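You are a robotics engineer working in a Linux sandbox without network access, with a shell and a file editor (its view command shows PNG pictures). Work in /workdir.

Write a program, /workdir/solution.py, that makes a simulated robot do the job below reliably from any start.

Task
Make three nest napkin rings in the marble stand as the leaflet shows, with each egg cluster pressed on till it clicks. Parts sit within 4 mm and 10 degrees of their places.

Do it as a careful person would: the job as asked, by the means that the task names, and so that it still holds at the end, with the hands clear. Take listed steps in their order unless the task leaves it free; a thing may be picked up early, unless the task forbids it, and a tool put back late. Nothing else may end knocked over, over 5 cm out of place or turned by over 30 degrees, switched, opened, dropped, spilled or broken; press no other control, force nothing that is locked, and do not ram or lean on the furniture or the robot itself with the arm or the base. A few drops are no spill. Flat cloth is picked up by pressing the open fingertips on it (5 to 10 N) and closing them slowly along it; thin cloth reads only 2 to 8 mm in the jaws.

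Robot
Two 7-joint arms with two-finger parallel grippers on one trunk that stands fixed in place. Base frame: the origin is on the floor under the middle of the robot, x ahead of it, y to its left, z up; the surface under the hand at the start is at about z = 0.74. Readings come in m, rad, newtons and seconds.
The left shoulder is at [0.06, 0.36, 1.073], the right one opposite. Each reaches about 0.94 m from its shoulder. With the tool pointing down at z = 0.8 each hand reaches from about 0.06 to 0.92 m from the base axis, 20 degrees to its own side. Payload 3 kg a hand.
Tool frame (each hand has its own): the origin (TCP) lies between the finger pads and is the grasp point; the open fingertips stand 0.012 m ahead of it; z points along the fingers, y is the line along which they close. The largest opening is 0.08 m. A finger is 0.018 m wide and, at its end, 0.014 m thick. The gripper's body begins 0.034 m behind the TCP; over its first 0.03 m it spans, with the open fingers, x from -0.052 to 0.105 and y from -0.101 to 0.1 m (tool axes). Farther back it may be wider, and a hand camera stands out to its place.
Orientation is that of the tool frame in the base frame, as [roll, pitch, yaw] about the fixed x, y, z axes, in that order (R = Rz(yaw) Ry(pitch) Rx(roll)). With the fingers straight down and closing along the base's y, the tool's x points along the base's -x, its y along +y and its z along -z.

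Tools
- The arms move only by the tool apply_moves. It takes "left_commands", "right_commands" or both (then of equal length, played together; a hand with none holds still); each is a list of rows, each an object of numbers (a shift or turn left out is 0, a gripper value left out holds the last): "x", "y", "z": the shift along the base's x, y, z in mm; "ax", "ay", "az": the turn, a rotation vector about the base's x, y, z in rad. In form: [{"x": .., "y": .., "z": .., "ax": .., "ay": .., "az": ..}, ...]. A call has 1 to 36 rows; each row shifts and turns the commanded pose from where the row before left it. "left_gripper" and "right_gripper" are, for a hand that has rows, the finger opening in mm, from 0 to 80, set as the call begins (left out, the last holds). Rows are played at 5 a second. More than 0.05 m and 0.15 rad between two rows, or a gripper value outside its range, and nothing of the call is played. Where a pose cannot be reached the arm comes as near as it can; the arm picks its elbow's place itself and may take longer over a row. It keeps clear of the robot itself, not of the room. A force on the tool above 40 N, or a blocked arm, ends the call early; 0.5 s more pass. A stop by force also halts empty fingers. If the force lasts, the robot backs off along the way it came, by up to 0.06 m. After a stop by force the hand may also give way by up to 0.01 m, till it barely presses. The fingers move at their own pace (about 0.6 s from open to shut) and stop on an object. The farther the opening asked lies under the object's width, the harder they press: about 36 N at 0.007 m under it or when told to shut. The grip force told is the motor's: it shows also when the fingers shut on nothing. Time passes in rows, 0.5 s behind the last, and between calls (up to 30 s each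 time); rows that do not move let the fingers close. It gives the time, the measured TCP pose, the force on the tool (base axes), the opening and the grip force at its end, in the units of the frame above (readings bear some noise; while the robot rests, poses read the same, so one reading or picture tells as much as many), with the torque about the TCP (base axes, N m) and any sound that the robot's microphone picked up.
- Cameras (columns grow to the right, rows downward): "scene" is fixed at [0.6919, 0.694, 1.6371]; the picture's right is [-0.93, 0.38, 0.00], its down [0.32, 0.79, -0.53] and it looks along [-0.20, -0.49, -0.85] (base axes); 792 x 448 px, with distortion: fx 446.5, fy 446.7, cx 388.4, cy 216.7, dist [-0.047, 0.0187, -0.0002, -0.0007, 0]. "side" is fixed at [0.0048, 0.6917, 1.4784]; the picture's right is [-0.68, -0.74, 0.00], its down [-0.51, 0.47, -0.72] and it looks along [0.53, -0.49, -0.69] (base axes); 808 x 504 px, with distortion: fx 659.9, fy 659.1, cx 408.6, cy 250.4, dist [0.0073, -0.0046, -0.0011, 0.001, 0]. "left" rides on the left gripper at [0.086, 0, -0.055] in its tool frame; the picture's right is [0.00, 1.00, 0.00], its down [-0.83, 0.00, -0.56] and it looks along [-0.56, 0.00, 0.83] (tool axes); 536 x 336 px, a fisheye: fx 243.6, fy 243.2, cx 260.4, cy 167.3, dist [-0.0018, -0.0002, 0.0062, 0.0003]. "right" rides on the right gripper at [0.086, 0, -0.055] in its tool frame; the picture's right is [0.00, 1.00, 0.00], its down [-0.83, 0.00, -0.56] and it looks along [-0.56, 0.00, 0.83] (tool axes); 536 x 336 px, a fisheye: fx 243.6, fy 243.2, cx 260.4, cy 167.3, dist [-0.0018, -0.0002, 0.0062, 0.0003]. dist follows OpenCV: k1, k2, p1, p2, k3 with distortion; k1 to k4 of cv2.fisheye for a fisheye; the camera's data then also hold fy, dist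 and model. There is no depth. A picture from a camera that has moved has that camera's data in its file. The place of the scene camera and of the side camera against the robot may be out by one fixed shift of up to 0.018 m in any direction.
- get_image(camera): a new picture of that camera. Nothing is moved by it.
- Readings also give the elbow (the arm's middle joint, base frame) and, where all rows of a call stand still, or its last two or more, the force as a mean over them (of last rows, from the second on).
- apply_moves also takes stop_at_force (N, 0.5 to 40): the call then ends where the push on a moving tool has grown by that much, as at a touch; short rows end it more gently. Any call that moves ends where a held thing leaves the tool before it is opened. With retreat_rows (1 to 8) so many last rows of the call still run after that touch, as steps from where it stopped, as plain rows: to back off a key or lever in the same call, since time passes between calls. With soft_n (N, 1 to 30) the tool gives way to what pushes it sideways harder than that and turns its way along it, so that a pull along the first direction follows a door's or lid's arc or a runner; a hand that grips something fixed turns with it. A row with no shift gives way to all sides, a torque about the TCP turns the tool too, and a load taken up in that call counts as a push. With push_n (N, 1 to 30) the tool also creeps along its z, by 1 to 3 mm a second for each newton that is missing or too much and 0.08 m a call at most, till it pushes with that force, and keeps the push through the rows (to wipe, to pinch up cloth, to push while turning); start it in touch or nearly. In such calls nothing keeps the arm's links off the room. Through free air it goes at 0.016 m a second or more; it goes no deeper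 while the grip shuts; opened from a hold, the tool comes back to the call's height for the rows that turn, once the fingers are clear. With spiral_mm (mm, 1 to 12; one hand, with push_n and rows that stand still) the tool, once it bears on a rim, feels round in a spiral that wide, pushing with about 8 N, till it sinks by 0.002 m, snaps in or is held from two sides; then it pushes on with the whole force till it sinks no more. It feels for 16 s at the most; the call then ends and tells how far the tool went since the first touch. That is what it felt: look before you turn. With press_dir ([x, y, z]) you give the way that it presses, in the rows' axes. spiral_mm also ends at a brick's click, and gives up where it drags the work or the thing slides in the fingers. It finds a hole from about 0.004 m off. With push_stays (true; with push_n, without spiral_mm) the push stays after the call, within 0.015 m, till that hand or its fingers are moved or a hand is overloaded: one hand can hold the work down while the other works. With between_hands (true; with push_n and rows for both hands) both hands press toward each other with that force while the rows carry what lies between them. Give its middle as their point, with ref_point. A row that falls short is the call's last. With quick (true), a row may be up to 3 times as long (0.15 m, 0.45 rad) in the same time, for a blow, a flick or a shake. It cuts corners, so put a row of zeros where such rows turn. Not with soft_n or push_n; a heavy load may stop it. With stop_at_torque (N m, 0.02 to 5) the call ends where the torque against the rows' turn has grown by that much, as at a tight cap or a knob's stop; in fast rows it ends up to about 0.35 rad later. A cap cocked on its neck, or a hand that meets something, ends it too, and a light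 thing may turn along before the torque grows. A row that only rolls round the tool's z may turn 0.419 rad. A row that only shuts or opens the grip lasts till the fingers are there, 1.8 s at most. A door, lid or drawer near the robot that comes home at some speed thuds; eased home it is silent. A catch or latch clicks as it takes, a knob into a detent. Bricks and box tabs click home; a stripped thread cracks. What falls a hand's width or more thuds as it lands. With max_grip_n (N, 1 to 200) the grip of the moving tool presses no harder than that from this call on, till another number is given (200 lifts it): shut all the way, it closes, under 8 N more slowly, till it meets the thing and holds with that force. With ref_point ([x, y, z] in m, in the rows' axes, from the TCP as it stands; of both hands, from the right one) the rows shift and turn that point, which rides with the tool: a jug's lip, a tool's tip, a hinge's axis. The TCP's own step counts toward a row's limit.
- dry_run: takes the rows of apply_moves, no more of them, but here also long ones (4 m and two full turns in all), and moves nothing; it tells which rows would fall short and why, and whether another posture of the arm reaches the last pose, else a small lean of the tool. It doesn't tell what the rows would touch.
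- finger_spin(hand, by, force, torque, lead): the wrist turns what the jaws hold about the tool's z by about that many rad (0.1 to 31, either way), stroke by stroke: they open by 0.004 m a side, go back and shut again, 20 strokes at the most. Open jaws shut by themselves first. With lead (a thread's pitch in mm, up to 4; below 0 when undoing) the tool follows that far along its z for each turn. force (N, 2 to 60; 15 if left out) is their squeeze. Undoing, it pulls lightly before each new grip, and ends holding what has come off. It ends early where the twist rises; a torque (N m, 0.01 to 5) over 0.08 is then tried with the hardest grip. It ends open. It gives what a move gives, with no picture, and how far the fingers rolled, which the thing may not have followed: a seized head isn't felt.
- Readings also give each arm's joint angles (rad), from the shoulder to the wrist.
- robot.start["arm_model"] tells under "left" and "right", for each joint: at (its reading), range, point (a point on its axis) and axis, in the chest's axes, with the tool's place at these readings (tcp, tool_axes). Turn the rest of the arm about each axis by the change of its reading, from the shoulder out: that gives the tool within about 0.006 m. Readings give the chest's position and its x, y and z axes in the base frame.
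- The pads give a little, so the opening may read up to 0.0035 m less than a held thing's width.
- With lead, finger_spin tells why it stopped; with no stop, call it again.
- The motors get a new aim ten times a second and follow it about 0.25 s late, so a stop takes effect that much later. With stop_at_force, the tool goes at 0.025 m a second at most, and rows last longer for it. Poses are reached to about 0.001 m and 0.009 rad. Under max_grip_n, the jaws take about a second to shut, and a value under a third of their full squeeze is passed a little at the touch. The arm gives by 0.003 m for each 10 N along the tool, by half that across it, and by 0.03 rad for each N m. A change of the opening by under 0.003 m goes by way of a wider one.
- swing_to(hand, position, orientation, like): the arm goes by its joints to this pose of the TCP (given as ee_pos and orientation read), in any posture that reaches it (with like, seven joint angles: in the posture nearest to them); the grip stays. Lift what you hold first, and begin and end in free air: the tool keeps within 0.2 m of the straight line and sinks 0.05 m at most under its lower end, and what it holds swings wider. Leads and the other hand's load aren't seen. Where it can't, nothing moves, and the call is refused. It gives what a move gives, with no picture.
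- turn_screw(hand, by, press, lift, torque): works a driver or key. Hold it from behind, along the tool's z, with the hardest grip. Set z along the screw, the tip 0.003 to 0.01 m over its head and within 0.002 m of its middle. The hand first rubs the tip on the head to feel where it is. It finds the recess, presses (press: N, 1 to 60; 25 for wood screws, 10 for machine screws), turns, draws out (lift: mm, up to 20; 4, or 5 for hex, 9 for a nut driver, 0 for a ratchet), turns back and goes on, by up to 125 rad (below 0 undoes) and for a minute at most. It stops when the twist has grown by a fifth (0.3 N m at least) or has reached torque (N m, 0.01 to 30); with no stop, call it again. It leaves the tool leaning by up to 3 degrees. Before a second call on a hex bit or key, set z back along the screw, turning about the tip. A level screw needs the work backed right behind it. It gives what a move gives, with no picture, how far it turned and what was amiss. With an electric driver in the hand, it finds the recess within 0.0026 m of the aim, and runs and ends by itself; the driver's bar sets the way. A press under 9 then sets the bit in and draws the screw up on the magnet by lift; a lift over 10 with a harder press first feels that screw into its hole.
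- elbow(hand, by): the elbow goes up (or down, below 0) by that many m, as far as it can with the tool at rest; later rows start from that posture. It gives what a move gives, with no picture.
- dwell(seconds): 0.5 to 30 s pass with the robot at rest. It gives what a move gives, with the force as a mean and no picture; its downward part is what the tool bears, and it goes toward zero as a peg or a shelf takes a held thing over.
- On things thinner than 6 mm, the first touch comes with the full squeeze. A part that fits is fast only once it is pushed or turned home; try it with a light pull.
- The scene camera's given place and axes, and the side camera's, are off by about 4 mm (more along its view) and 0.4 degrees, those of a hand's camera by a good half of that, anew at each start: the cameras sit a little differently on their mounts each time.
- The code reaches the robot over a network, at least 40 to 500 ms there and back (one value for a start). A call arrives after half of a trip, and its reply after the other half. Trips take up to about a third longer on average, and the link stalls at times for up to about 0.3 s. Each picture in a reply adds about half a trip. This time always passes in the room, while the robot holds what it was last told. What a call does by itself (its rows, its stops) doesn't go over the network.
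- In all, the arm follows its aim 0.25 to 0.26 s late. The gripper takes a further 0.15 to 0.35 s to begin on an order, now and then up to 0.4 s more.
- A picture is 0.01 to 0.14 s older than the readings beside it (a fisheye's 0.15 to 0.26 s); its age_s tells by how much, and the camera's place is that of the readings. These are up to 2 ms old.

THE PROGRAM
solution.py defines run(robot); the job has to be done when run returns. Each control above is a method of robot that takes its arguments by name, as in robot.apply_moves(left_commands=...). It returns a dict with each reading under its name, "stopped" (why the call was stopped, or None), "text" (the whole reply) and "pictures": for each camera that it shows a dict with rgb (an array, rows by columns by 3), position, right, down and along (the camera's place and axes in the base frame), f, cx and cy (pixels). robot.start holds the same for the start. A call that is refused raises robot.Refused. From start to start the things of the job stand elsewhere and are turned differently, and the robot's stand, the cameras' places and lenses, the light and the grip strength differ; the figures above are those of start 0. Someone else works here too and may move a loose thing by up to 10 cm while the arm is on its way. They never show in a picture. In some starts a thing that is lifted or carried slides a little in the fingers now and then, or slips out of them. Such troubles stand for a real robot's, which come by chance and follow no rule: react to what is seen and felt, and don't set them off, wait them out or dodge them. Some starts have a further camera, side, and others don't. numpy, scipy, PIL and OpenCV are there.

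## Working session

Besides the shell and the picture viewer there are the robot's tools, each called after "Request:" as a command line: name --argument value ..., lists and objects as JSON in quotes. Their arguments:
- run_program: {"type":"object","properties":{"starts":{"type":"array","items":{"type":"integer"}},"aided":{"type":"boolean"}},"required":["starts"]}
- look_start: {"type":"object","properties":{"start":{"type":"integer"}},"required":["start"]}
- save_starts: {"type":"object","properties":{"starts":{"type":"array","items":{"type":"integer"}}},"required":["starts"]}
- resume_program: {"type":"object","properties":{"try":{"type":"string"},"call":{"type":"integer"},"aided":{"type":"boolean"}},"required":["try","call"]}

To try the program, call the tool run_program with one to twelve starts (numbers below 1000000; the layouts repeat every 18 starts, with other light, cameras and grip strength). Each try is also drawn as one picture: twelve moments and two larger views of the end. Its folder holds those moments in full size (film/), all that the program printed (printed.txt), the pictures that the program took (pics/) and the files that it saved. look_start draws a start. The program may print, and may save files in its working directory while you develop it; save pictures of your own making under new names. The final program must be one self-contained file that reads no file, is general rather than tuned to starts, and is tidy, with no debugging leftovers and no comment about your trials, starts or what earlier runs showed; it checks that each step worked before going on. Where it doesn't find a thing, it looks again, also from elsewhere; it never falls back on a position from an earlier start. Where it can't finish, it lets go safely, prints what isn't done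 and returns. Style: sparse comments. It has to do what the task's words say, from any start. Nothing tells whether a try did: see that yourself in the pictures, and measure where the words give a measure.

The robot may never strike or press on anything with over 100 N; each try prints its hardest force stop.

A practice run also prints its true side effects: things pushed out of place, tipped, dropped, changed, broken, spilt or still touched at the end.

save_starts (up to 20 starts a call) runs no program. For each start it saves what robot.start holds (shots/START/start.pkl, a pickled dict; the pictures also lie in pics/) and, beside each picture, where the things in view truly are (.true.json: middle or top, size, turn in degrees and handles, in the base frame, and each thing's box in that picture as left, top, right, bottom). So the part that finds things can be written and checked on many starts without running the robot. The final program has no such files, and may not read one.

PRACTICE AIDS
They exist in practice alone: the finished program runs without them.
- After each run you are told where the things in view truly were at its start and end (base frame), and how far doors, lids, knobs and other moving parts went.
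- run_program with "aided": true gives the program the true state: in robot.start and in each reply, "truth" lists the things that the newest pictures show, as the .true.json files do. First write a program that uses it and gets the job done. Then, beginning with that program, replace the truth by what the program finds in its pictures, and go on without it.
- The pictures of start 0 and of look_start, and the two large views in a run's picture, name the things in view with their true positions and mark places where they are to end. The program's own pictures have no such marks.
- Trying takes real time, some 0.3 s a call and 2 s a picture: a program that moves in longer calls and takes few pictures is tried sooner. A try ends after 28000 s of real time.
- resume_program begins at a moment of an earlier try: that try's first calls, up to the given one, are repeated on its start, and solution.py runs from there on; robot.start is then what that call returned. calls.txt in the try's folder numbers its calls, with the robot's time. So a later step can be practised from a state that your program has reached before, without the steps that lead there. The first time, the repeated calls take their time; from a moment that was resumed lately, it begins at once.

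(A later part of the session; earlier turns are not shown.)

```bash
cd /workdir && cat src/e_arm.py src/f_grasp.py
```

```text
# The arms.

class Setback(Exception):
    """Something isn't as expected, so the table has to be looked over again."""


HAND_CORNERS = np.array([(110, 16, -48), (110, -16, -48), (-53, 21, -45), (-53, -21, -45),
                         *itertools.product((-21, 21), (-101, 101), [-34])], float)
HOVER = 140.0


def fingertips(gap):
    return np.array([(x, s * (gap / 2 + y), 12) for x in (-9, 9) for s in (-1, 1) for y in (0, 14)])


def level_tool(x, y, z, yaw=0.0, pitch=0.0):
    return Pose([x, y, z], spin(yaw) @ turn([0, pitch, 0]) @ DOWN)


def clearance(tool, gap, obstacles, load=None):
    """How far the hand, and the points that it carries, stay from the obstacles and the table, less a margin."""
    g = gap / 2
    boxes = [((-9, g, -8), (9, g + 14, 12), 1.5), ((-10, g, -34), (10, g + 27, -8), 1.5),
             ((-21, 0, -110), (21, 101, -34), 6), ((-53, 0, -110), (0, 21, -45), 6),
             ((0, 0, -110), (110, 16, -48), 6), ((-75, 0, -300), (75, 75, -110), 6)]
    headroom = tool.world(HAND_CORNERS)[:, 2].min() - 8
    if load is not None:
        headroom = min(headroom, tool.world(load)[:, 2].min() + 2)
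        load = np.c_[load[:, 0], abs(load[:, 1]), load[:, 2]]
        boxes.append((load.min(0) * [1, 0, 1], load.max(0), 0))
    low, high, margin = (np.array(column, float) for column in zip(*boxes))
    local = tool.local(obstacles)
    local = local[(local ** 2).sum(1) < 330 ** 2]
    local[:, 1] = abs(local[:, 1])
    outside = np.maximum(np.maximum(low - local[:, None], local[:, None] - high), 0)
    return (np.sqrt((outside ** 2).sum(2)) - margin).min(initial=headroom)


class Arm:
    TOOL_LENGTH, WRIST_OFFSET, FOLDED, STRETCHED = 207.0, 88.0, 225.0, 719.0

    def __init__(self, robot, side):
        self.robot, self.side = robot, side
        self.sign = 1 if side == "left" else -1
        start = robot.start
        self.shoulder = 1000 * (np.array(start["chest position"]) + start["arm_model"][side]["point"][0])
        self.rest = level_tool(380, 470 * self.sign, 440)
        self.mount = np.r_[np.zeros(6), TABLE_GUESS]
        self.calibrated = False
        self.bias = Pose()
        self.load = self.held = self.grasp = self.grip_gap = None
        self.failed = []
        self.read(start)
        self.command = self.reading
        self.tone = View(start["pictures"][side], self.gap, self.mount).table_tone

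    def read(self, reply):
        self.reading = Pose(1000 * np.array(reply[f"{self.side}_ee_pos"]),
                            Rotation.from_euler("xyz", reply[f"{self.side}_orientation"]).as_matrix())
        self.gap = 1000 * reply[f"{self.side}_finger_gap"]
        self.joints = reply[f"{self.side}_joint angles"]
        self.stopped, self.text = reply["stopped"], reply["text"]

    @property
    def pose(self):
        """The tool's pose, made to agree with the latest picture."""
        return self.reading.raised(-self.mount[6]) @ self.bias

    @property
    def aim(self):
        """Where the tool was sent; it comes to rest a little to this side or that."""
        return self.command.raised(-self.mount[6]) @ self.bias

    @property
    def parked(self):
        return np.linalg.norm(self.pose.p - self.rest.p) < 20

    def look(self):
        view = View(self.robot.get_image(camera=self.side)["pictures"][self.side], self.gap, self.mount, self.tone)
        self.bias = self.reading.raised(-self.mount[6]).inverse() @ view.tool
        return view

    def twist(self, tool):
        """How far the last joint is from the middle of its range, and the yaw that the middle gives."""
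        middle = np.arctan2(tool.p[1] - self.shoulder[1], tool.p[0] - self.shoulder[0]) - self.sign * rad(45)
        return wrap(np.arctan2(-tool.R[1, 0], -tool.R[0, 0]) - middle), middle

    def wrist(self, tool):
        flange = tool.p - self.TOOL_LENGTH * tool.R[:, 2]
        aside = (self.shoulder - UP * self.mount[6] - flange) @ tool.R[:, :2]
        return flange + self.WRIST_OFFSET * tool.R[:, :2] @ unit(aside)

    def strain(self, tool):
        """A cost for how near this pose is to the arm's limits; infinite beyond them, and where it has failed before."""
        if any(apart(tool.p, other.p) < 20 and tool.angle_to(other) < 0.15 for other in self.failed):
            return np.inf
        span = np.linalg.norm(self.wrist(tool) + UP * self.mount[6] - self.shoulder)
        slack = min(self.STRETCHED - span, span - self.FOLDED)
        twist = abs(self.twist(tool)[0])
        across = -self.sign * tool.p[1]
        if slack < 10 or twist > rad(150) or across > 380 or tool.p[0] < 230:
            return np.inf
        return 0.12 * max(0.0, 50 - slack) + 0.4 * twist ** 2 + 0.02 * max(0.0, across - 220)

    def sweep(self, start, goal, shares):
        """Poses on the straight way to the goal, turning so that the wrist stays within its range."""
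        swing = sum(self.twist(goal)) - sum(self.twist(start))
        rest = between(start.R, spin(-swing) @ goal.R)
        return [Pose(start.p + s * (goal.p - start.p), spin(s * swing) @ turn(s * rest) @ start.R) for s in shares]

    def steps(self, start, goal, stride, angle):
        """How many steps of that length and turn the way to the goal takes."""
        middle = self.sweep(start, goal, [0.5])[0]
        return max(np.linalg.norm(goal.p - start.p) / stride, 2 * start.angle_to(middle) / angle, 1e-6)

    def rows(self, poses):
        return [dict(zip(("x", "y", "z", "ax", "ay", "az"), map(float, np.r_[b.p - a.p, between(a.R, b.R)])))
                for a, b in zip(poses, poses[1:])]

    def manages(self, tool, obstacles):
        """Whether the joints allow a steeply leaning pose, with the wrist clear of everything."""
        wrist = self.wrist(tool)
        if np.linalg.norm(obstacles - wrist, axis=1).min(initial=wrist[2]) < 90:
            return False
        rows = self.rows(self.sweep(self.aim, tool.at_height(HOVER), np.linspace(0, 1, 7)) + [tool])
        return f"{self.side} hand would fall short" not in self.robot.dry_run(**{f"{self.side}_commands": rows})

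    def expect(self, tool, tolerance):
        if np.linalg.norm(self.pose.p - tool.p) > tolerance or self.pose.angle_to(tool) > 0.1:
            self.failed.append(tool)
            raise Setback(f"the {self.side} hand didn't get to where it was sent")

    def play(self, poses, gap=None, **options):
        options[f"{self.side}_commands"] = self.rows(poses)
        if gap is not None:
            options[f"{self.side}_gripper"] = float(gap)
        self.read(self.robot.apply_moves(**options))
        end = Pose(self.command.p + poses[-1].p - poses[0].p, poses[-1].R @ poses[0].R.T @ self.command.R)
        if self.stopped:
            way = unit(end.p - self.command.p)
            end = end.shifted(way * (way @ (self.reading.p - end.p)))
        miss = self.reading.p - end.p
        trust = 1.0 if np.linalg.norm(miss) > 3 or end.angle_to(self.reading) > 0.04 else 0.25
        self.command = Pose(end.p + trust * miss, turn((1 - trust) * between(self.reading.R, end.R)) @ self.reading.R)
        if self.load and (self.gap < 0.5 * self.grip_gap or "left the tool" in (self.stopped or "")):
            name = self.load.name
            self.open(self.grasp.release)
            raise Setback(f"the {name} slipped out of the fingers")

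    def glide(self, *goals, gap=None, still=0):
        """Move through free air by way of these poses, starting and ending gently.

        Turning the hand, or moving with a twisted shoulder, swings the elbow out to the side,
        so such moves go in stages and the elbow is raised again between them.
        """
        way = [self.aim, *goals]
        marks = np.cumsum([0] + [self.steps(a, b, 17 if self.load else 28, 0.088) for a, b in zip(way, way[1:])])
        turning = sum(self.steps(a, b, np.inf, rad(75)) for a, b in zip(way, way[1:]))
        left = marks[-1]
        while left > 0:
            if marks[-1] > 5 and abs(self.joints[2]) > 0.35:
                self.read(self.robot.elbow(hand=self.side, by=0.15))
            longest = min(4 if abs(self.joints[2]) > 0.6 else 30, marks[-1] / turning)
            stage = left / np.ceil(left / longest)
            shares = (1 - np.cos(np.linspace(0, np.pi, int(stage) + 4)[1:])) / 2
            places = np.interp(marks[-1] - left + stage * shares, marks, np.arange(len(way)))
            legs = np.minimum(places.astype(int), len(way) - 2)
            poses = [self.sweep(way[leg], way[leg + 1], [place - leg])[0] for place, leg in zip(places, legs)]
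            self.play([self.aim] + poses + poses[-1:] * still, gap)
            if self.stopped:
                raise Setback(f"the {self.side} arm was stopped: {self.stopped}")
            left -= stage

    def rise(self, by, still=0):
        self.glide(self.aim.raised(by), still=still)

    def feel(self, z, force, stride):
        """Go straight down to a height, slowly and no farther than a touch. Tells whether there was one."""
        goal = self.aim.at_height(z)
        count = min(int(self.steps(self.aim, goal, stride, 1)) + 1, 36)
        self.play(self.sweep(self.aim, goal, np.linspace(0, 1, count + 1)), stop_at_force=force)
        return bool(self.stopped)

    def close(self):
        self.play([self.aim] * 8, 0, max_grip_n=20)

    def open(self, gap):
        self.load = None
        self.play([self.aim] * 5, gap)

    def travel(self, goals, obstacles, gap=None, still=0):
        """Go by way of these poses, clear of the obstacles. An empty hand keeps high; a load goes up only where it has to."""
        start, goal = self.aim, goals[-1]
        load = self.held.world(self.load.hull) if self.load else None
        way = [start]
        for pose in goals:
            way += self.sweep(way[-1], pose, np.linspace(0, 1, int(self.steps(way[-1], pose, 12, 0.1)) + 2)[1:])
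        width, levels = max(self.gap, gap or 0), []
        for pose in way:
            level = min(start.p[2], goal.p[2])
            while level < 360 and clearance(pose.at_height(level), width, obstacles, load) < 12:
                level += 6
            levels.append(level)
        if not self.load:
            levels = [max(*levels, HOVER if apart(start.p, goal.p) > 40 else 0)] * len(way)
        levels[0], levels[-1] = max(levels[0], start.p[2]), max(levels[-1], goal.p[2])
        slopes = (20 if self.load else 8) * abs(np.arange(len(way))[:, None] - np.arange(len(way)))
        way = [pose.at_height(level) for pose, level in zip(way, (levels - slopes).max(1))]
        if way[0].p[2] > start.p[2] + 3:
            self.glide(way[0])
        if way[-1].p[2] > goal.p[2] + 3:
            self.glide(*way[1:], gap=gap)
            way = [way[-1], goal]
        self.glide(*way[1:-1], goal, gap=gap, still=still)
        self.expect(goal, 8)


# Grasps.

class Grasp:
    """The tool's pose in a part's frame as it comes in and once it has closed.

    The two differ in a skewed grasp, where the closing fingers turn the part. An interim grasp only serves to put
    the part down again, and rest is the part's pose on the table then.
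    """

    def __init__(self, width, opening, closed, cost, skew=0.0, interim=False, rest=Pose()):
        self.width, self.opening, self.closed, self.cost, self.interim, self.rest = width, opening, closed, cost, interim, rest
        self.tool = Pose(R=spin(skew)) @ closed
        self.release = width + 14

    def holds(self, gap):
        """Whether the fingers' gap fits. In an interim grasp the part may have turned a narrower side to them."""
        if self.interim:
            return 0.55 * min(self.width, 17) < gap < self.opening - 8
        return abs(gap - self.width) < 3


def from_above(width, opening, tips, yaws, aside=0.0, skew=0.0, interim=False):
    """Grasps of an upright part, with the fingertips that far above its foot."""
    for yaw, pitch in itertools.product(rad(yaws), rad([0, -12, 12, -22, 22])):
        contact = level_tool(0, 0, tips + 5 * np.cos(pitch) + 9 * abs(np.sin(pitch)), yaw, pitch)
        cost = 20 * abs(pitch) + (8 + 8 * abs(skew) if skew else 0)
        yield Grasp(width, opening, contact @ Pose([0, aside, -7]), cost, skew, interim)


GRASPS = {
    HOOP: [*from_above(22, 46, 32, [0, 180]), *from_above(4, 24, 50, np.arange(0, 360, 30), interim=True)],
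    FERN: [grasp for skew, opening in ((0, 34), (-25, 52), (25, 52), (-47, 70), (47, 70))
           for grasp in from_above(17, opening, 1.5, [90, 270], skew=rad(skew))],
    NEST: [*from_above(49.5, 70, 2.5, np.arange(0, 360, 20))],
    EGGS: [*from_above(27.5, 50, 10.5, [30, 150, 270], aside=2.3), *from_above(27.5, 50, 10.5, [90, 210, 330], aside=-2.3)],
}

LEAF_GRASPS = [Grasp(grasp.width, grasp.opening, grasp.closed.shifted([0, y, 0]), grasp.cost)
               for y in (-40, 40) for grasp in from_above(18, 34, -1, [90, 270])]

# For tumbled parts: the middle, direction and width of each pinch.
PINCHES = {
    HOOP: [(UP * HOOP.middle, turn([0, a, 0])[:, 0], 47.8) for a in rad(np.arange(-45, 46, 15))]
    + [(point, np.array([0.0, 1.0, 0.0]), 22) for point in dots(HOOP.upright(circle(20, 0, 10)))],
    FERN: [(np.array([0.0, y, FERN.leaf]), np.array([1.0, 0.0, 0.0]), 22 if y else 17) for y in (0, -28, 28)],
    NEST: [(UP * 7, spin(a)[:, 0], 49.5) for a in rad(np.arange(0, 180, 15))],
    EGGS: [(centre * [share, share, 1], spin(a) @ unit(centre * [1, 1, 0]), width)
           for centre in EGGS.centres for share, a, width in ((0.25, 0, 27.5), (-0.5, np.pi / 2, 31))],
}

# The axes with which a part can be stood on the table, how far from upright it still settles so, and a cost.
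SETTLING = {
    HOOP: [(UP, rad(17), 0), ((0, 1, 0), rad(40), 35), ((0, -1, 0), rad(40), 35)],
    FERN: [(UP, rad(50), 0)],
    NEST: [(UP, rad(80), 0)],
    EGGS: [(UP, rad(35), 0)],
}

# Directions, in the tool's frame, that may point up.
LEANS = np.array([(turn([roll, 0, 0]) @ turn([0, pitch, 0]) @ DOWN)[2]
                  for roll in rad(np.arange(-24, 25, 3)) for pitch in rad(np.arange(-48, 49, 1.5))])


def best_rest(shape, closed, opening):
    """A cost, and the pose in which to let go of a part that is held so, for it to settle upright."""
    ups = LEANS @ closed.R.T
    foot = (shape.hull @ ups.T).min(0)
    free = (closed.world(HAND_CORNERS) @ ups.T).min(0) > foot + 10
    free &= (closed.world(fingertips(opening)) @ ups.T).min(0) > foot + 1
    costs = []
    for axis, tolerance, extra in SETTLING[shape]:
        share = np.arccos(np.clip(ups @ axis, -1, 1)) / tolerance
        costs.append(extra + 20 * share + 50 * (share > 1))
    cost = np.where(free, np.min(costs, axis=0) + 3 * np.arccos(-LEANS[:, 2]), np.inf)
    best = cost.argmin()
    R = Rotation.align_vectors(UP, ups[best])[0].as_matrix()
    return cost[best], Pose([*-(R @ body(shape).mean(0))[:2], -foot[best]], R)


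def rough_pinches(shape, pose):
    """Pinches right across a part from any side; the fingers may turn it as they close."""
    centre = body(shape).mean(0)
    for angle in rad(np.arange(0, 180, 15)):
        direction = spin(angle)[:, 0] @ pose.R
        extent = (shape.hull - centre) @ direction
        if np.ptp(extent) < 62:
            yield centre + direction * (extent.max() + extent.min()) / 2, direction, np.ptp(extent)


def pinches(shape, pose, ground):
    """Grasps of a part that lies any way up, with the fingers closing nearly level."""
    if pose.tilt < 0.1:
        yield from GRASPS[shape]
    options = [(*pinch, 0) for pinch in PINCHES[shape]] + [(*pinch, 70) for pinch in rough_pinches(shape, pose)]
    for (centre, direction, width, risk), sign in itertools.product(options, (1, -1)):
        closing, opening = sign * pose.R @ direction, width + 18
        if abs(closing[2]) > 0.5:
            continue
        across = unit(np.cross(UP, closing))
        steep = np.c_[across, closing, np.cross(across, closing)]
        for pitch, x, z in itertools.product(rad(np.arange(-48, 49, 4)), (0, -5, 5), (9, 4)):
            tool = Pose(pose.world(centre), steep @ turn([0, pitch, 0])) @ Pose([-x, 0, -z])
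            tips = tool.world(fingertips(opening))
            if (tips[:, 2] - ground(tips)).min() > 1.2 and tool.world(HAND_CORNERS)[:, 2].min() > 9:
                closed = pose.inverse() @ tool
                cost, rest = best_rest(shape, closed, opening)
                cost += risk + 3 * abs(pitch) + 25 * closing[2] ** 2 + 0.3 * abs(x) + 0.3 * (z - 4)
                yield Grasp(width, opening, closed, cost, interim=True, rest=rest)


def cheapest(candidates, bound, cost=None):
    """The least cost and its candidate, if any is finite. The bound is a quick estimate that never exceeds the cost."""
    best = np.inf, None
    for estimate, candidate in sorted(((bound(candidate), candidate) for candidate in candidates), key=lambda pair: pair[0]):
        if estimate >= best[0]:
            break
        best = min(best, (cost(candidate) if cost else estimate, candidate), key=lambda pair: pair[0])
    return best


def crowding(tool, opening, obstacles):
    """A cost for how near the hand comes to things on its way down to this pose; infinite if it would touch."""
    near = obstacles[length(*(obstacles - tool.p).T[:2]) < 220]
    room = clearance(tool, opening, np.vstack([near - UP * z for z in (0, 15, 40)]))
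    return max(0.0, 10 - room) if room > 1 else np.inf
```

```bash
cd /workdir && cat src/f_site.py src/z_dev.py
```

```text
# What is known of the table.

class Part:
    """A loose part. It is sure if it has lain there from the start, or has been seen from close by."""

    def __init__(self, shape, pose, sure=True):
        self.shape, self.pose, self.sure = shape, pose, sure

    @property
    def hull(self):
        return self.pose.world(self.shape.hull)

    @property
    def tumbled(self):
        return self.pose.tilt > 0.15 or abs(self.pose.p[2]) > 5


class Site:
    def __init__(self):
        self.stand = self.leaflet = self.outline = self.chart = None
        self.loose = []
        self.built = [0] * len(STAND.pockets)
        self.askew = [False] * len(STAND.pockets)

    def vacancies(self, shape):
        """The pockets that still lack a part of this shape."""
        return [index for index, count in enumerate(self.built) if count <= PARTS.index(shape)]

    def stock(self, shape):
        """The likeliest loose parts of a shape, no more than are still needed."""
        parts = sorted((part for part in self.loose if part.shape is shape), key=lambda part: not part.sure)
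        return parts[:len(self.vacancies(shape))]

    def lacks(self, shape):
        return sum(part.sure for part in self.stock(shape)) < len(self.vacancies(shape))

    def pocket(self, index):
        return self.stand @ Pose([STAND.pockets[index], 0, 0])

    def seats(self, shape, index):
        """The poses in which a part looks as it does in the leaflet."""
        count = {HOOP: 2, FERN: 2, NEST: 12, EGGS: 1}[shape]
        seat = self.pocket(index).raised(SEAT[shape])
        return [seat.turned(2 * np.pi * i / count) for i in range(count)]

    def fixtures(self, but=None):
        rings = [self.pocket(i).world(RINGS[count].hull) for i, count in enumerate(self.built) if i != but]
        return [self.stand.world(STAND.hull), self.leaflet.world(LEAFLET.hull), *rings]

    def obstacles(self, but=None):
        """Points on everything, but for one loose part or the ring in one pocket. The table's far edges count as walls."""
        if self.leaflet is None:
            return np.zeros((0, 3))
        edge = dots(*(line([*a, 0], [*b, 0], int(apart(a, b) / 15) + 1)
                      for a, b in zip(self.outline, np.roll(self.outline, 1, axis=0))))
        walls = [edge[edge[:, 0] > self.outline[:, 0].min() + 100] + UP * z for z in range(0, 161, 40)]
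        return np.vstack(self.fixtures(but) + walls + [part.hull for part in self.loose if part is not but])

    def berth(self):
        """Points around the stand that a load clears, in case the stand has been moved."""
        return self.stand.world(dots(*(rectangle(150 + wide, 32 + wide, RINGS[max(self.built)].top, 20, 8) for wide in (20, 60))))

    def ground(self, points, shape=None):
        """The height of the stand or the table under the points; for a shape, also that of its open seats."""
        x, y, _ = self.stand.local(points).T
        heights = np.where((abs(x) < 150) & (abs(y) < 32), STAND.height, 0.0)
        for pocket, count in zip(STAND.pockets, self.built):
            if shape is not HOOP and shape in PARTS[count:count + 1]:
                heights[length(x - pocket, y) < 9] = SEAT[shape]
        return heights

    def update(self, views):
        outline, stands, leaflets = find_fixtures(views, self.built, self.stand, self.leaflet)
        for name, matches, least in (("stand", stands, 0.42 if any(self.built) else 0.6), ("leaflet", leaflets, 0.55)):
            if not matches or matches[0].score < least:
                raise Setback(f"the {name} wasn't found")
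        first, known = self.stand is None, [part for part in self.loose if part.sure]
        self.stand, self.leaflet, self.outline = stands[0].pose, leaflets[0].pose, outline
        self.chart = Chart(views, 10, self.fixtures())
        self.loose = [Part(part.shape, part.pose, sure=False) for part in known if part.tumbled]
        for match in find_parts(views, outline, self.stand, self.leaflet, self.fixtures()):
            unmoved = any(part.shape is match.shape and not part.tumbled and apart(part.pose.p, match.pose.p) < 12 for part in known)
            self.loose.append(Part(match.shape, match.pose, (first or unmoved) and self.lacks(match.shape)))

    def adjust(self, index, view):
        """Correct the stand's pose by a close view of one pocket or ring."""
        pocket, count = self.pocket(index), self.built[index]
        match = locate_ring(RINGS[count], pocket, view)
        if match.edge < (0.3 if count else 0.5):
            raise Setback("the stand is no longer where it was")
        self.stand = Pose(match.pose.p, pocket.R if count else match.pose.R) @ Pose([-STAND.pockets[index], 0, 0])

    def suspects(self, shape, scene):
        """Places where a missing part may be, given the scene of the last trouble."""
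        pattern = [(shape.patches[0][0], dots(circle(6, 0, 8)), 1.0)]
        blobs = [pose.p for pose in self.chart.peaks(pattern, [0.0], self.outline, 40, 40)
                 if all(apart(pose.p, part.pose.p) > 45 for part in self.loose if part.sure)]
        places = [part.pose.p for part in self.stock(shape) if not part.sure] + scene
        places += sorted(blobs, key=lambda blob: sum(apart(blob, point) for point in scene))[:4]
        places += [self.pocket(index).p for index in range(len(self.built))]
        return [place for i, place in enumerate(places) if all(apart(place, other) > 30 for other in places[:i])]

    def identify(self, shape, views, place):
        """Look for a further part of a shape near a place, lying any way up, and take note of it."""
        placed = [Part(part, self.pocket(i).raised(SEAT[part])) for i, count in enumerate(self.built) for part in PARTS[:count]]
        known = [part for part in self.loose + placed if part.sure and apart(part.pose.p, place) < 220]
        pale = (HOOP, EGGS)
        lookalikes = [part.hull for part in known if part.shape is shape or shape in pale and part.shape in pale]
        lookalikes += [self.stand.world(STAND.hull)] * (shape in pale)
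        for score, pose in find_tumbled(shape, views, place, lambda points: self.ground(points, shape), lookalikes):
            centre = middle(shape, pose)
            if score > 0.4 and all(np.linalg.norm(centre - middle(part.shape, part.pose)) > 15 for part in known if part.shape is shape):
                self.loose = [part for part in self.loose if part.sure or apart(part.pose.p, centre) > 35]
                return self.note(Part(shape, pose))

    def note(self, part):
        """Count a part that has fallen right into its seat as built, and any other as loose."""
        for index, count in enumerate(self.built):
            if part.shape is not EGGS and count == PARTS.index(part.shape):
                seat = min(self.seats(part.shape, index), key=part.pose.angle_to)
                askew = part.pose.tilt if part.shape is NEST else part.pose.angle_to(seat)
                if np.linalg.norm(part.pose.p - seat.p) < 3.5 and askew < rad(7):
                    self.built[index] += 1
                    return
        if not part.tumbled:
            part.pose = Pose(part.pose.p * [1, 1, 0], spin(part.pose.yaw))
        self.loose.insert(0, part)

    def verify(self, view):
        """Make sure that a close view doesn't show bare table where the stand or a part should be."""
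        things = [(STAND, self.stand, 0.3, 0.4)] + [(part.shape, part.pose, 0.6, 0.8) for part in self.loose if part.sure]
        for shape, pose, shown, bare in things:
            points = pose.world(np.vstack([points for _, points in shape.patches]))
            uv = view.project(points)
            seen = view.sees(uv) & (np.linalg.norm(points - view.camera.p, axis=1) < 300)
            if seen.mean() > shown and lookup(view.colours["table"], uv[seen]).mean() > bare:
                self.forget(pose)
                raise Setback(f"the {shape.name} is no longer where it was")

    def forget(self, pose):
        self.loose = [part for part in self.loose if part.pose is not pose]

    def inner_spots(self):
        spots = grid(0, 25).reshape(-1, 3)
        return spots[within(self.outline, spots, 80) & (spots[:, 0] > 350)]

    def room(self, points):
        return cKDTree(self.obstacles()[:, :2]).query(points[..., :2], distance_upper_bound=100)[0]

    def free_spots(self):
        """Places on the table to put a part down, those with room and near the middle first."""
        spots = self.inner_spots()
        room = self.room(spots)
        merit = np.minimum(room, 85) - 0.08 * length(spots[:, 0] - 520, spots[:, 1] - self.stand.p[1] / 2)
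        chosen = []
        for i in np.argsort(-merit):
            if room[i] > 58 and all(apart(spots[i], other) > 40 for other in chosen):
                chosen.append(spots[i])
        return chosen

    def bends(self, start, goal):
        """Points at which a carry may bend, those first that keep it short and over bare table."""
        bends = np.vstack([(start + goal) / 2, self.inner_spots()])
        shares, cost = np.linspace(0, 1, 30)[:, None, None], 0
        for end in (start, goal):
            exposure = ramp(self.room(end + shares * (bends - end)), 60, 20).mean(0)
            cost += length(*(bends - end).T[:2]) * (1 + 6 * exposure)
        return bends[np.argsort(cost)]


# ---- development tail ----
import pickle, time, traceback, sys
np.set_printoptions(precision=1, suppress=True, linewidth=220)
_LOG = open('log.txt', 'w'); _SHOTS = []; _ST = {'n': 0, 'clock': 0, 'truth': None}
def _log(*a):
    print(f"[{_ST['n']} {_ST['clock']:.0f}s]", *a, file=_LOG, flush=True)
def _pp(p): return f"{p.p} yaw {np.degrees(p.yaw):.1f} tilt {np.degrees(p.tilt):.1f}"
def _tp(p): return f"{p.p} yaw {np.degrees(Pose(R=p.R @ DOWN).yaw):.1f} tilt {180 - np.degrees(p.tilt):.1f}"
class _Robot:
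    def __init__(s, r): s.r = r; s.start = r.start; s.Refused = r.Refused
    def __getattr__(s, k):
        f = getattr(s.r, k)
        def g(**kw):
            _ST['n'] += 1
            o = f(**kw); _ST['clock'] = o.get('clock', _ST['clock']) or _ST['clock']
            if o.get('truth'): _ST['truth'] = o['truth']
            if k == 'apply_moves':
                side = 'left' if 'left_commands' in kw else 'right'
                rows = kw[side + '_commands']
                extra = [l[:220] for l in o['text'].split('\n') if l.strip() and not l.startswith(('left_', 'right_', 'chest', 'clock', 'stopped', 'truth', side + ' joints allow', 'left joints', 'right joints'))]
                _log('   ', side[0], len(rows), np.array([sum(r.get(c, 0) for r in rows) for c in 'xyz']), {a: b for a, b in kw.items() if 'commands' not in a},
                     '->', np.array(o[side + '_ee_pos']) * 1000, 'gap', round(o[side + '_finger_gap'] * 1000, 1), 'F', o[side + '_wrist_force'], 'q3', o[side + '_joint angles'][2], 'elb', o[side + '_elbow'][1], (o['stopped'] or '')[:200], extra or '')
            return o
        return g
def _wrap(owner, name, after):
    f = owner[name] if isinstance(owner, dict) else getattr(owner, name)
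    def g(*a, **k):
        r = f(*a, **k)
        try: after(r, *a, **k)
        except Exception: _log('DEVERR', traceback.format_exc()[-300:])
        return r
    if isinstance(owner, dict): owner[name] = g
    else: setattr(owner, name, g)
def _shot(view, arm):
    view.no = len(_SHOTS)
    _SHOTS.append(dict(cam=view.data, gap=view.gap, mount=arm.mount.copy(), tone=arm.tone, side=arm.side, call=_ST['n'], fits=[], truth=_ST['truth'],
                       load=arm.load and arm.load.name, held=arm.load and (arm.held.p, arm.held.R)))
    _log('look', view.no, arm.side, _tp(view.tool), 'bias', arm.bias.p, np.degrees(between(np.eye(3), arm.bias.R)))
def _name(s): return getattr(s, 'name', None) or (f'ring{len(s.parts)}' if hasattr(s, 'parts') else 'stand')
def _fit(m, shape, guess, view, *a, **k):
    if m: _SHOTS[view.no]['fits'].append((_name(shape), m.pose.p, m.pose.R, m.score))
    if sys._getframe(2).f_code.co_name not in ('confirm', 'calibrate', '<listcomp>'):
        _log('fit', _name(shape), m and f"{_pp(m.pose)} off {view.tool.R.T @ (m.pose.p - guess.p)} rot {np.degrees(view.tool.R.T @ between(guess.R, m.pose.R))} score {m.score:.2f} e {m.edge:.2f} c {m.colour:.2f} n {len(m.points)}")
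_wrap(Arm, 'look', _shot); _wrap(globals(), 'locate', _fit); _wrap(globals(), 'locate_held', _fit); _wrap(globals(), 'locate_ring', _fit)
_wrap(globals(), 'calibrate', lambda r, m, g: _log('calibrate', np.round(m, 2).tolist(), [(_name(x[0].shape), len(x)) for x in g]))
_wrap(Site, 'update', lambda r, s, v: _log('site stand', _pp(s.stand), 'leaflet', _pp(s.leaflet), *[f"\n      {p.shape.name} {_pp(p.pose)} {p.sure}" for p in s.loose]))
_wrap(Job, 'approach', lambda r, j, arm, part, g: _log('APPROACH', r, part.shape.name, _pp(part.pose), arm.side, 'interim' * g.interim, _tp(part.pose @ g.tool)))
_wrap(Job, 'grip', lambda r, j, arm, part, g: _log('GRIP', part.shape.name, _pp(part.pose), arm.side, 'width', g.width, 'cost', round(g.cost, 1), 'rest', _pp(g.rest), 'tool', _tp(part.pose @ g.tool)))
def _found(r, shape, views, place, *a):
    _log('TUMBLED', shape.name, place, *[f"\n      {s:.2f} {_pp(p)}" for s, p in r[:3]])
    print('exam', shape.name[:4], f"{r[0][0]:.2f} t{np.degrees(r[0][1].tilt):.0f}", _ST['n'])
    for v in views: _SHOTS[v.no]['fits'].append((shape.name, r[0][1].p, r[0][1].R, r[0][0]))
_wrap(globals(), 'find_tumbled', _found)
_wrap(Arm, 'manages', lambda r, arm, tool, o: _log('manages', r, arm.side, _tp(tool)))
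_wrap(Job, 'lower', lambda r, j, arm, seat, rim: (_log('LOWER', arm.load.name, r, (arm.pose @ arm.held).p - seat.p), r or print('miss', arm.load.name, _ST['n'])))
_wrap(Job, 'put_down', lambda r, *a: (_log('PUT DOWN'), print('put down', _ST['n'])))
_wrap(globals(), 'fern_twist', lambda r, *a: (_log('TWIST', np.degrees(r)), print(f'tw {np.degrees(r):.0f}', end='; ')))
_wrap(Setback, '__init__', lambda r, s, *a: _log('SETBACK', *a))
_run = run
def run(robot):
    t0 = time.process_time()
    try: _run(_Robot(robot))
    except Exception:
        _log(traceback.format_exc()); print(traceback.format_exc()[-500:])
    finally:
        pickle.dump(_SHOTS, open('shots.pkl', 'wb'))
        print('calls', _ST['n'], 'pics', len(_SHOTS), 'clock', _ST['clock'], 'cpu', round(time.process_time() - t0))
```

```bash
cd /workdir && cat src/g_job.py
```

```text
# The job.

RELAY_COST = 25.0
ASKEW = rad(4.5)
ROUNDS = 14


class Job:
    def __init__(self, robot):
        self.arms = [Arm(robot, "right"), Arm(robot, "left")]
        self.site = Site()
        self.surveys = 0

    def travel(self, arm, goal, gap=None, still=0):
        for other in self.arms:
            if other is not arm and self.site.stand:
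                self.park(other)
        if arm.load and apart(arm.aim.p, goal.p) > 60:
            arm.travel(self.route(arm, goal), np.vstack([self.site.obstacles(), self.site.berth()]), gap, still)
        else:
            arm.travel([goal], self.site.obstacles(), gap, still)

    def route(self, arm, goal):
        start = arm.aim
        for bend in self.site.bends(start.p, goal.p):
            share = apart(start.p, bend) / (apart(start.p, bend) + apart(bend, goal.p))
            halfway = arm.sweep(start, goal, [share])[0]
            halfway = halfway.shifted((bend - halfway.p) * [1, 1, 0])
            if arm.strain(halfway) < np.inf:
                return [halfway, goal]
        return [goal]

    def park(self, arm):
        if not arm.parked:
            arm.travel([arm.rest], self.site.obstacles())

    def look_from(self, arm, tool, gap=None):
        self.travel(arm, tool, gap, still=1)
        return arm.look()

    def survey(self):
        """Look the whole table over, each time from slightly different places."""
        shift, yaw, pitch = [(0, 0, 0), (35, 0.3, 0.3), (-35, -0.3, 0.3)][self.surveys % 3]
        self.surveys += 1
        stations = {"right": [(680, -170), (420, -170)], "left": [(420, 130), (645, 130), (645, 430), (420, 430)]}
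        views = []
        for arm in self.arms:
            for x, y in stations[arm.side]:
                tool = level_tool(x - abs(shift), y + shift, 220, yaw, pitch if x < 500 else 0)
                views.append(self.look_from(arm, tool, 80))
            self.park(arm)
        self.site.update(views)

    def calibrate(self, arm):
        """Find how the camera sits on the hand, from views of the same things from several sides."""
        things = [(RINGS[count], self.site.pocket(i)) for i, count in enumerate(self.site.built)]
        things += [(part.shape, part.pose) for part in self.site.loose if part.sure and not part.tumbled]
        places = np.array([pose.p for _, pose in things])
        obstacles = self.site.obstacles()

        def stations(spot):
            return [level_tool(*spot[:2], z, rad(yaw), rad(pitch)) for yaw, pitch, z in
                    ((60, 0, 115), (30, -15, 135), (0, 0, 100), (-30, 20, 125), (-60, 0, 115))]

        spots = grid(0, 30).reshape(-1, 3)
        richness = np.exp(-(np.linalg.norm(spots[:, None] - places, axis=2) / 110) ** 2).sum(1)
        for spot in spots[np.argsort(-richness)]:
            if all(arm.strain(tool) < 8 and clearance(tool, 80, obstacles) > 12 for tool in stations(spot)):
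                break
        else:
            raise Setback(f"there is no room to check the {arm.side} camera")
        views = []
        for tool in stations(spot):
            views.append(self.look_from(arm, tool, 80))
            self.site.verify(views[-1])
        for radius, swing in ((14, 0.1), (4, 0.02)):
            groups = []
            for shape, pose in things:
                matches = [locate(shape, pose, view, radius, swing) for view in views
                           if np.linalg.norm(view.camera.p - pose.p) < 300]
                groups.append([match for match in matches if match and match.score > 0.3])
            groups = [group for group in groups if len(group) > 2]
            if not groups:
                raise Setback(f"nothing showed to check the {arm.side} camera by")
            calibrate(arm.mount, groups)
            things = [(group[0].shape, Pose(np.mean([match.pose.p for match in group], axis=0), group[0].pose.R))
                      for group in groups]
        arm.calibrated = True

    def examine(self, shape, place):
        """Look at a place from several sides for a part that is missing."""
        obstacles = self.site.obstacles()

        def stations(arm):
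            for yaw, pitch, z in ((65, 0, 135), (20, 20, 135), (-20, -12, 150), (-65, 0, 135), (-120 * arm.sign, 0, 135)):
                tools = [level_tool(*(place + nearer * unit(arm.shoulder - place))[:2], z, rad(yaw), rad(pitch))
                         for nearer in (0, 60, -60, 120)]
                yield from [tool for tool in tools if arm.strain(tool) < 8 and clearance(tool, 80, obstacles) > 12][:1]

        arm = max(self.arms, key=lambda arm: sum(1 - apart(tool.p, place) / 200 for tool in stations(arm)) + arm.calibrated)
        tools = list(stations(arm))
        if len(tools) > 1:
            if not arm.calibrated:
                self.calibrate(arm)
            self.site.identify(shape, [self.look_from(arm, tool, 80) for tool in tools], place)

    def take_stock(self):
        """Find all parts that are still needed; a tumbled one is put on its feet."""
        scene = [arm.pose.p * [1, 1, 0] for arm in self.arms if self.site.stand and not arm.parked]
        for arm in self.arms:
            if arm.load:
                self.put_down(arm)
        self.survey()
        for shape in filter(self.site.lacks, PARTS):
            for place in self.site.suspects(shape, scene):
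                if self.site.lacks(shape):
                    self.examine(shape, place)
        for part in self.site.loose:
            if part.sure and part.tumbled:
                self.set_right(part)
        for index, count in enumerate(self.site.built):
            if FERN in PARTS[:count]:
                self.straighten(index)

    def set_right(self, part):
        """If a tumbled or hemmed-in part can be pinched, put it down in the open, as nearly upright as the hand allows."""
        obstacles = np.vstack([self.site.obstacles(), part.pose.world(body(part.shape))])

        def bound(way):
            arm, grasp = way
            return arm.strain(part.pose @ grasp.tool) + grasp.cost + 4 * (not arm.calibrated)

        def cost(way):
            arm, grasp = way
            tool = part.pose @ grasp.tool
            total = bound(way) + crowding(tool, grasp.opening, obstacles)
            return total if total < np.inf and arm.manages(tool, obstacles) else np.inf

        _, way = cheapest(itertools.product(self.arms, pinches(part.shape, part.pose, self.site.ground)), bound, cost)
        if way:
            arm, grasp = way
            if not arm.calibrated:
                self.calibrate(arm)
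            self.travel(arm, (part.pose @ grasp.tool).at_height(HOVER + part.pose.p[2]), grasp.opening)
            arm.glide((part.pose @ grasp.tool).raised(60))
            self.grip(arm, part, grasp)
            self.put_down(arm)
            raise Setback(f"a stray {part.shape.name} has been put down anew")

    def best_seat(self, arm, shape, hold, opening):
        """The cost and the pose for placing a part when the tool has the pose hold in its frame."""
        index = self.site.vacancies(shape)[0]
        around = self.site.obstacles(index)
        return cheapest(self.site.seats(shape, index), lambda seat: arm.strain(seat @ hold),
                        lambda seat: arm.strain(seat @ hold) + crowding(seat @ hold, opening, around))

    def best_way(self, parts):
        """The cost, and the part, arm and grasp, for filling the next place. One that needs a regrasp costs more."""
        def bound(way):
            part, arm, grasp = way
            return (arm.strain(part.pose @ grasp.tool) + grasp.cost + RELAY_COST * grasp.interim
                    + 0.005 * np.linalg.norm(arm.pose.p - part.pose.p))

        def cost(way):
            part, arm, grasp = way
            tool = part.pose @ grasp.tool
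            if arm.strain(tool.at_height(HOVER)) == np.inf:
                return np.inf
            taking = bound(way) + crowding(tool, grasp.opening, obstacles[part])
            if taking == np.inf or grasp.interim:
                return taking
            return taking + min(RELAY_COST, self.best_seat(arm, part.shape, grasp.closed, grasp.release)[0])

        obstacles = {part: self.site.obstacles(part) for part in parts}
        return cheapest([(part, arm, grasp) for part in parts for arm in self.arms for grasp in GRASPS[part.shape]], bound, cost)

    def fetch(self, shape):
        """Pick up a part; gives the arm that holds it."""
        parts = [part for part in self.site.stock(shape) if not part.tumbled]
        for _ in range(5):
            _, way = self.best_way(parts)
            if not way:
                break
            part, arm, grasp = way
            if self.approach(arm, part, grasp):
                self.grip(arm, part, grasp)
                return arm
        for part in parts:
            if part.sure:
                self.set_right(part)
        raise Setback(f"no {shape.name} was found that a hand can take")

    def approach(self, arm, part, grasp):
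        """Come down over a part in two stages, with a look at each. Tells whether the grasp still suits."""
        if not arm.calibrated:
            self.calibrate(arm)
        tool = planned = part.pose @ grasp.tool
        for height in (HOVER, planned.p[2] + (50 if part.shape is HOOP else 42)):
            view = self.look_from(arm, tool.at_height(height), grasp.opening)
            match = locate(part.shape, part.pose, view, 14, 0.25)
            if not match or match.score < 0.3:
                self.site.forget(part.pose)
                raise Setback(f"the {part.shape.name} is no longer where it was")
            part.pose = match.pose
            self.site.verify(view)
            tool = part.pose @ grasp.tool
            if tool.angle_to(planned) > 0.3 or crowding(tool, grasp.opening, self.site.obstacles(part)) == np.inf:
                return False
        return True

    def grip(self, arm, part, grasp):
        tool = part.pose @ grasp.tool
        arm.glide(tool.at_height(arm.aim.p[2]))
        touched = arm.feel(tool.p[2], 4, 3.0)
        self.site.forget(part.pose)
        arm.expect(tool, 4)
        if touched:
            arm.rise(1.2)
        arm.close()
        if not grasp.holds(arm.gap):
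            arm.open(grasp.opening)
            arm.failed.append(tool)
            raise Setback(f"the fingers didn't get hold of the {part.shape.name}")
        nominal = grasp.closed.inverse()
        along_pads = arm.pose.local(part.pose.p) - nominal.p
        arm.load, arm.grasp, arm.grip_gap = part.shape, grasp, arm.gap
        arm.held = nominal.shifted(along_pads * [1, 0, 1])
        arm.rise(12)

    def check_load(self, arm, view):
        """Measure how the part sits in the fingers, and keep it out of the view's other measurements."""
        match = locate_held(arm.load, view.tool @ arm.held, view)
        if match.edge > 0.25:
            arm.held = view.tool.inverse() @ match.pose
        view.hide((view.tool @ arm.held).world(arm.load.hull))
        return match.edge > 0.25

    def free_place(self, arm):
        """A pose on the table for the held part, if possible one from which it can go straight to its seat."""
        shape, grasp, obstacles = arm.load, arm.grasp, self.site.obstacles()
        heading, choices, tried = arm.pose.yaw - (grasp.rest @ grasp.closed).yaw, [], 0
        for spot in self.site.free_spots():
            before = len(choices)
            for angle in rad(np.arange(-135, 181, 45)):
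                pose = Pose(spot, spin(heading + angle))
                tool = pose @ grasp.rest @ grasp.closed
                cost = max(arm.strain(tool), arm.strain(tool.raised(35))) + crowding(tool, grasp.opening, obstacles)
                if cost < np.inf:
                    onward = self.best_way([Part(shape, pose)])[0]
                    choices.append((cost + abs(angle) + (onward if onward < RELAY_COST else 100), pose, tool))
            tried += len(choices) > before
            if tried > 20 or sum(choice[0] < 100 for choice in choices) > 5:
                break
        for _, pose, tool in sorted(choices, key=lambda choice: choice[0]):
            if tool.tilt > rad(155) or arm.manages(tool, obstacles):
                return pose
        raise Setback(f"there is no free spot for the {shape.name}")

    def put_down(self, arm):
        shape, grasp, pose = arm.load, arm.grasp, self.free_place(arm)
        self.check_load(arm, self.look_from(arm, (pose @ grasp.rest @ grasp.closed).raised(35)))
        tool = pose @ grasp.rest @ arm.held.inverse()
        arm.glide(tool.raised(12))
        if not arm.feel(tool.p[2] - 8, 3, 1.5):
            arm.failed.append(tool)
            raise Setback(f"the {shape.name} didn't come to rest on the table")
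        arm.open(grasp.opening)
        arm.glide(arm.aim.at_height(shape.height + 30))
        self.site.loose.insert(0, Part(shape, pose, sure=grasp.rest.tilt == 0))

    def insert(self, arm):
        """Put the held part in its place. Tells whether the way it is held allowed that."""
        shape, grasp, index = arm.load, arm.grasp, self.site.vacancies(arm.load)[0]
        rim = RINGS[self.site.built[index]].top
        for side in (1, -1):
            cost, seat = self.best_seat(arm, shape, arm.held.inverse(), grasp.release)
            if grasp.interim or cost == np.inf:
                return False
            tool = seat.at_height(rim + 18) @ arm.held.inverse()
            aside = tool.R[:, 1] * side * (24 if shape in (HOOP, FERN) else 0)
            view = self.look_from(arm, tool.shifted(aside).raised(8 * (shape is not HOOP)))
            if not self.check_load(arm, view) or (view.tool @ arm.held).tilt > 0.2:
                return False
            self.site.adjust(index, view)
            seat = min(self.site.seats(shape, index), key=seat.angle_to)
            if self.lower(arm, seat, rim):
                arm.open(grasp.release)
                arm.rise(45, still=1)
                seated = seat if shape is EGGS else self.check_seat(arm, shape, seat)
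                self.site.built[index] += 1
                if shape is FERN and seat.angle_to(seated) > ASKEW:
                    self.straighten(index)
                return True
            arm.rise(15)
        raise Setback(f"the {shape.name} won't go into its place")

    def lower(self, arm, seat, rim):
        """Feel the held part past the rim of its pocket or the tip of its post, and home. Eggs are home at the click."""
        shape, tool = arm.load, seat @ arm.held.inverse()
        entry, home = rim - seat.p[2], tool.p[2]
        arm.glide(tool.raised(entry + 8))
        for offset in np.array([(0, 0), (0, 1), (0, -1), (1, 0), (-1, 0)]) * (0.6 if shape is HOOP else 1.4):
            arm.glide(tool.shifted(seat.R[:, :2] @ offset).raised(entry + 4))
            touched = arm.feel(home - 5, 4, 1.2)
            clicked = "heard: snap" in arm.text
            if shape in (HOOP, EGGS) and (clicked or arm.pose.p[2] < home + entry - 2):
                arm.feel(home - 7, 12 if shape is EGGS else 8, 1.0)
                clicked |= "heard: snap" in arm.text
            if clicked if shape is EGGS else touched and abs(arm.pose.p[2] - home) < 3.5:
                return True
            arm.glide(arm.aim.at_height(home + entry + 4))
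        return False

    def check_seat(self, arm, shape, seat):
        """The pose of a part that has been let go in its seat, seen from up to three angles."""
        for _ in range(3):
            match = locate(shape, seat, arm.look(), 6, 0.3)
            if match and match.score > 0.3:
                return match.pose
            arm.glide(arm.aim.raised(10).turned(-0.3 * np.sign(arm.twist(arm.aim)[0])), still=1)
        raise Setback(f"the {shape.name} didn't stay in its place")

    def straighten(self, index):
        """Look at the fern of a ring, and turn it back if it lies askew."""
        stations = {(arm, (self.site.pocket(index) @ grasp.closed).at_height(HOVER + 10)): grasp.cost
                    for arm in self.arms if arm.calibrated for grasp in GRASPS[FERN]}
        _, way = cheapest(stations, lambda way: way[0].strain(way[1]) + stations[way])
        for tries_left in (3, 2, 1, 0) if way else ():
            arm, station = way
            view = self.look_from(arm, station, 80)
            self.site.adjust(index, view)
            twist = fern_twist(RINGS[self.site.built[index]], self.site.pocket(index).raised(SEAT[FERN]), view)
            self.site.askew[index] = abs(twist) > 2 * ASKEW
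            if abs(twist) < ASKEW or not (tries_left and self.turn_fern(arm, index, twist)):
                return

    def turn_fern(self, arm, index, twist):
        """Lead a leaf round between the half-open fingers. Tells whether there was a way to."""
        pocket = self.site.pocket(index)
        arc = [pocket.raised(SEAT[FERN]).turned(angle) for angle in np.linspace(twist, 0, int(abs(twist) / 0.06) + 2)]
        around = np.vstack([self.site.obstacles(index), pocket.world(RINGS[self.site.built[index]].crown)])
        _, grasp = cheapest(LEAF_GRASPS, lambda grasp: grasp.cost + max(
            arm.strain(pose @ grasp.tool) + crowding(pose @ grasp.tool, grasp.opening, around) for pose in arc))
        if grasp:
            tools = [pose @ grasp.tool for pose in arc]
            self.travel(arm, tools[0].at_height(HOVER), grasp.opening)
            if not arm.feel(tools[0].p[2], 3, 3.0):
                arm.open(grasp.width + 1)
                arm.play([arm.aim] + tools + tools[-1:], stop_at_force=3)
                arm.open(grasp.opening)
            arm.rise(45)
        return bool(grasp)

    def build(self):
        for shape in PARTS:
            regrasps = 0
            while self.site.vacancies(shape):
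                arm = self.fetch(shape)
                if self.insert(arm):
                    regrasps = 0
                    continue
                self.put_down(arm)
                regrasps += 1
                if regrasps > 3:
                    raise Setback(f"no hold on the {shape.name} lets it be put in its place")

    def withdraw(self, arm):
        """Let go of what the hand holds, gently, and take it out of the way."""
        if arm.load:
            try:
                self.put_down(arm)
            except Setback:
                arm.feel(0, 3, 4.0)
                arm.open(arm.grasp.release)
        self.park(arm)


def attempt(robot, *steps):
    try:
        for step in steps:
            step()
    except (Setback, robot.Refused) as trouble:
        print(trouble)
        return False
    return True


def run(robot):
    job = Job(robot)
    for _ in range(ROUNDS):
        if attempt(robot, job.take_stock, job.build):
            break
    for arm in job.arms:
        attempt(robot, lambda: job.withdraw(arm))
    for number, count in enumerate(job.site.built, 1):
        if count < len(PARTS):
            print(f"Not done: ring {number} lacks its {', '.join(part.name for part in PARTS[count:])}.")
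        if job.site.askew[number - 1]:
            print(f"Not done: the fern of ring {number} lies askew.")
```

```bash
cd /workdir && cat tmp/ed.py; cat tmp/e4.py | head -30; cat tmp/inject_tail.py; cat solution.py | head -50; ls runs | tail -20; cat tmp/t19.py
```

```text
def edit(f,*pairs):
    f='/workdir/src/'+f; s=open(f).read()
    for a,b in pairs:
        assert a in s,(f,a)
        s=s.replace(a,b)
    open(f,'w').write(s)
def span(f,a,b,new):
    f='/workdir/src/'+f; s=open(f).read(); i=s.index(a); j=s.index(b,i+1) if b else len(s); open(f,'w').write(s[:i]+new+s[j:])
from ed import *
edit('f_grasp.py',('LEAF_WIDTH = 22.0\n',''),('from_above(LEAF_WIDTH, 36,','from_above(18, 34,'),('LEAF_WIDTH if y else 17','22 if y else 17'))

def _experiment(robot):
    seed = int(abs(robot.start['right_ee_pos'][0]) * 1e4 + robot.start['pictures']['left']['rgb'].sum() % 1000)
    rng = np.random.default_rng(seed)
    plan = {(PARTS[k], int(rng.integers(3))): rng.uniform(0, _FAR) for k in rng.choice(_KINDS, 2, replace=False)}
    trig = {}; play = Arm.play; insert = Job.insert
    def dplay(arm, poses, gap=None, **o):
        if trig and arm.load and not o:
            for i, p in enumerate(poses):
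                if i and apart((p @ arm.held).p, trig['at']) < trig['d']:
                    if i > 2: play(arm, poses[:i - 1])
                    w = arm.grasp.width; name = arm.load.name; arm.load = None; where = (p @ arm.held).p
                    rest = poses[max(i - 2, 0):i + 1]
                    play(arm, rest + rest[-1:] * 3, w + 8)
                    rest = poses[i:]
                    if len(rest) > 1: play(arm, rest, w + 14)
                    _log('INJECT', name, where, trig['d']); d = trig['d']; trig.clear()
                    raise Setback(f"INJ {name} d{d:.0f} h{where[2]:.0f} {_ST['n']}")
        play(arm, poses, gap, **o)
    def dinsert(job, arm):
        index = job.site.vacancies(arm.load)[0]; trig.clear()
        if (arm.load, index) in plan and not arm.grasp.interim:
            trig.update(at=job.site.pocket(index).p, d=max(plan.pop((arm.load, index)), 3 if arm.load in (NEST, EGGS) else 27))
        try: return insert(job, arm)
        finally: trig.clear()
    Arm.play = dplay; Job.insert = dinsert
    _real(robot)
_real = _run; _run = _experiment; _FAR = 90; _KINDS = [0, 1, 2, 3]
import numpy as np
def run(robot):
    def show(o): print(np.round(o['left_joint angles'],2), np.round(o['left_elbow'],2), np.round(o['left_ee_pos'],3), np.round(o['left_orientation'],2), o['stopped'], o['clock'], [l[:200] for l in o['text'].split('\n') if not l.startswith(('left_','right_','chest','clock','truth','stopped'))][:3])
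    show(robot.start); print(np.round(robot.start.get('arm_model',{}).get('left',{}).get('range',[]),2).tolist())
    like=[0,-0.65,0,2.7,0,1.08,0]
    for p in ([0.41,0.27,1.0],[0.45,0.25,1.1],[0.38,0.47,1.18]):
        try: show(robot.swing_to(hand='left', position=p, orientation=[np.pi,0,np.pi], like=like)); break
        except robot.Refused as e: print(e)
021_start54
021_start55
021_start56
021_start57
021_start58
021_start59
021_start60
021_start61
022_start60
023_start62
023_start65
024_start56
024_start58
024_start59
024_start60
024_start63
024_start64
024_start66
024_start67
025_start56
from t17 import *
from surv import surveys
P=pickle.load(open('strayposes.pkl','rb'))
class Fake:
    start=pickle.load(open(glob.glob('/workdir/shots/*/start.pkl')[0],'rb'))
    def dry_run(s,**k): return {}
class Got(Exception): pass
def one(i):
    run,S,d=D[i]; shape=SH[d['shape']]; site,c=mksite(i); n=int(run.split('start')[1])
    site.leaflet=[p for s,p in things(n)+[(LEAFLET,Pose([900,300,0]))] if s is LEAFLET][0]; site.outline=Chart([view(s) for s in S[:6]],0).table_outline()
    job=Job(Fake()); job.site=site; site.note(Part(shape,Pose(*P[i]))); part=site.loose[0]
    if not part.tumbled: return
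    for a in job.arms: a.calibrated=True; a.glide=lambda *a,**k:0
    job.travel=lambda *a,**k:0; t0=time.time()
    def grip(arm,part,g):
        tool=part.pose@g.tool; t1=time.time(); site.forget(part.pose); arm.load,arm.grasp,arm.held=shape,g,g.closed.inverse(); arm.reading=tool.raised(740)
        try: pose=job.free_place(arm); pl=f"{pose.p[:2]}"
        except Setback as e: pl=str(e)
        print(i,d['tag'],arm.side,'w',g.width,'cost %.0f pick tilt %.0f roll %.0f rest tilt %.0f (y up %.0f) place tilt %.0f'%(g.cost,180-np.degrees(tool.tilt),np.degrees(np.arcsin(tool.R[2,1])),np.degrees(g.rest.tilt),np.degrees(np.arccos(abs(g.rest.R[2,1]))),180-np.degrees((g.rest@g.closed).tilt)),pl,'%.0fs %.0fs'%(t1-t0,time.time()-t1),flush=True); raise Got
    job.grip=grip
    try: job.set_right(part); print(i,d['tag'],'NO WAY',part.pose.p,len(list(pinches(shape,part.pose,site.ground))),'%.0fs'%(time.time()-t0),flush=True)
    except Got: pass
if __name__=='__main__': Pool(2).map(one,[int(a) for a in sys.argv[1:]] or range(len(D)),1)
```

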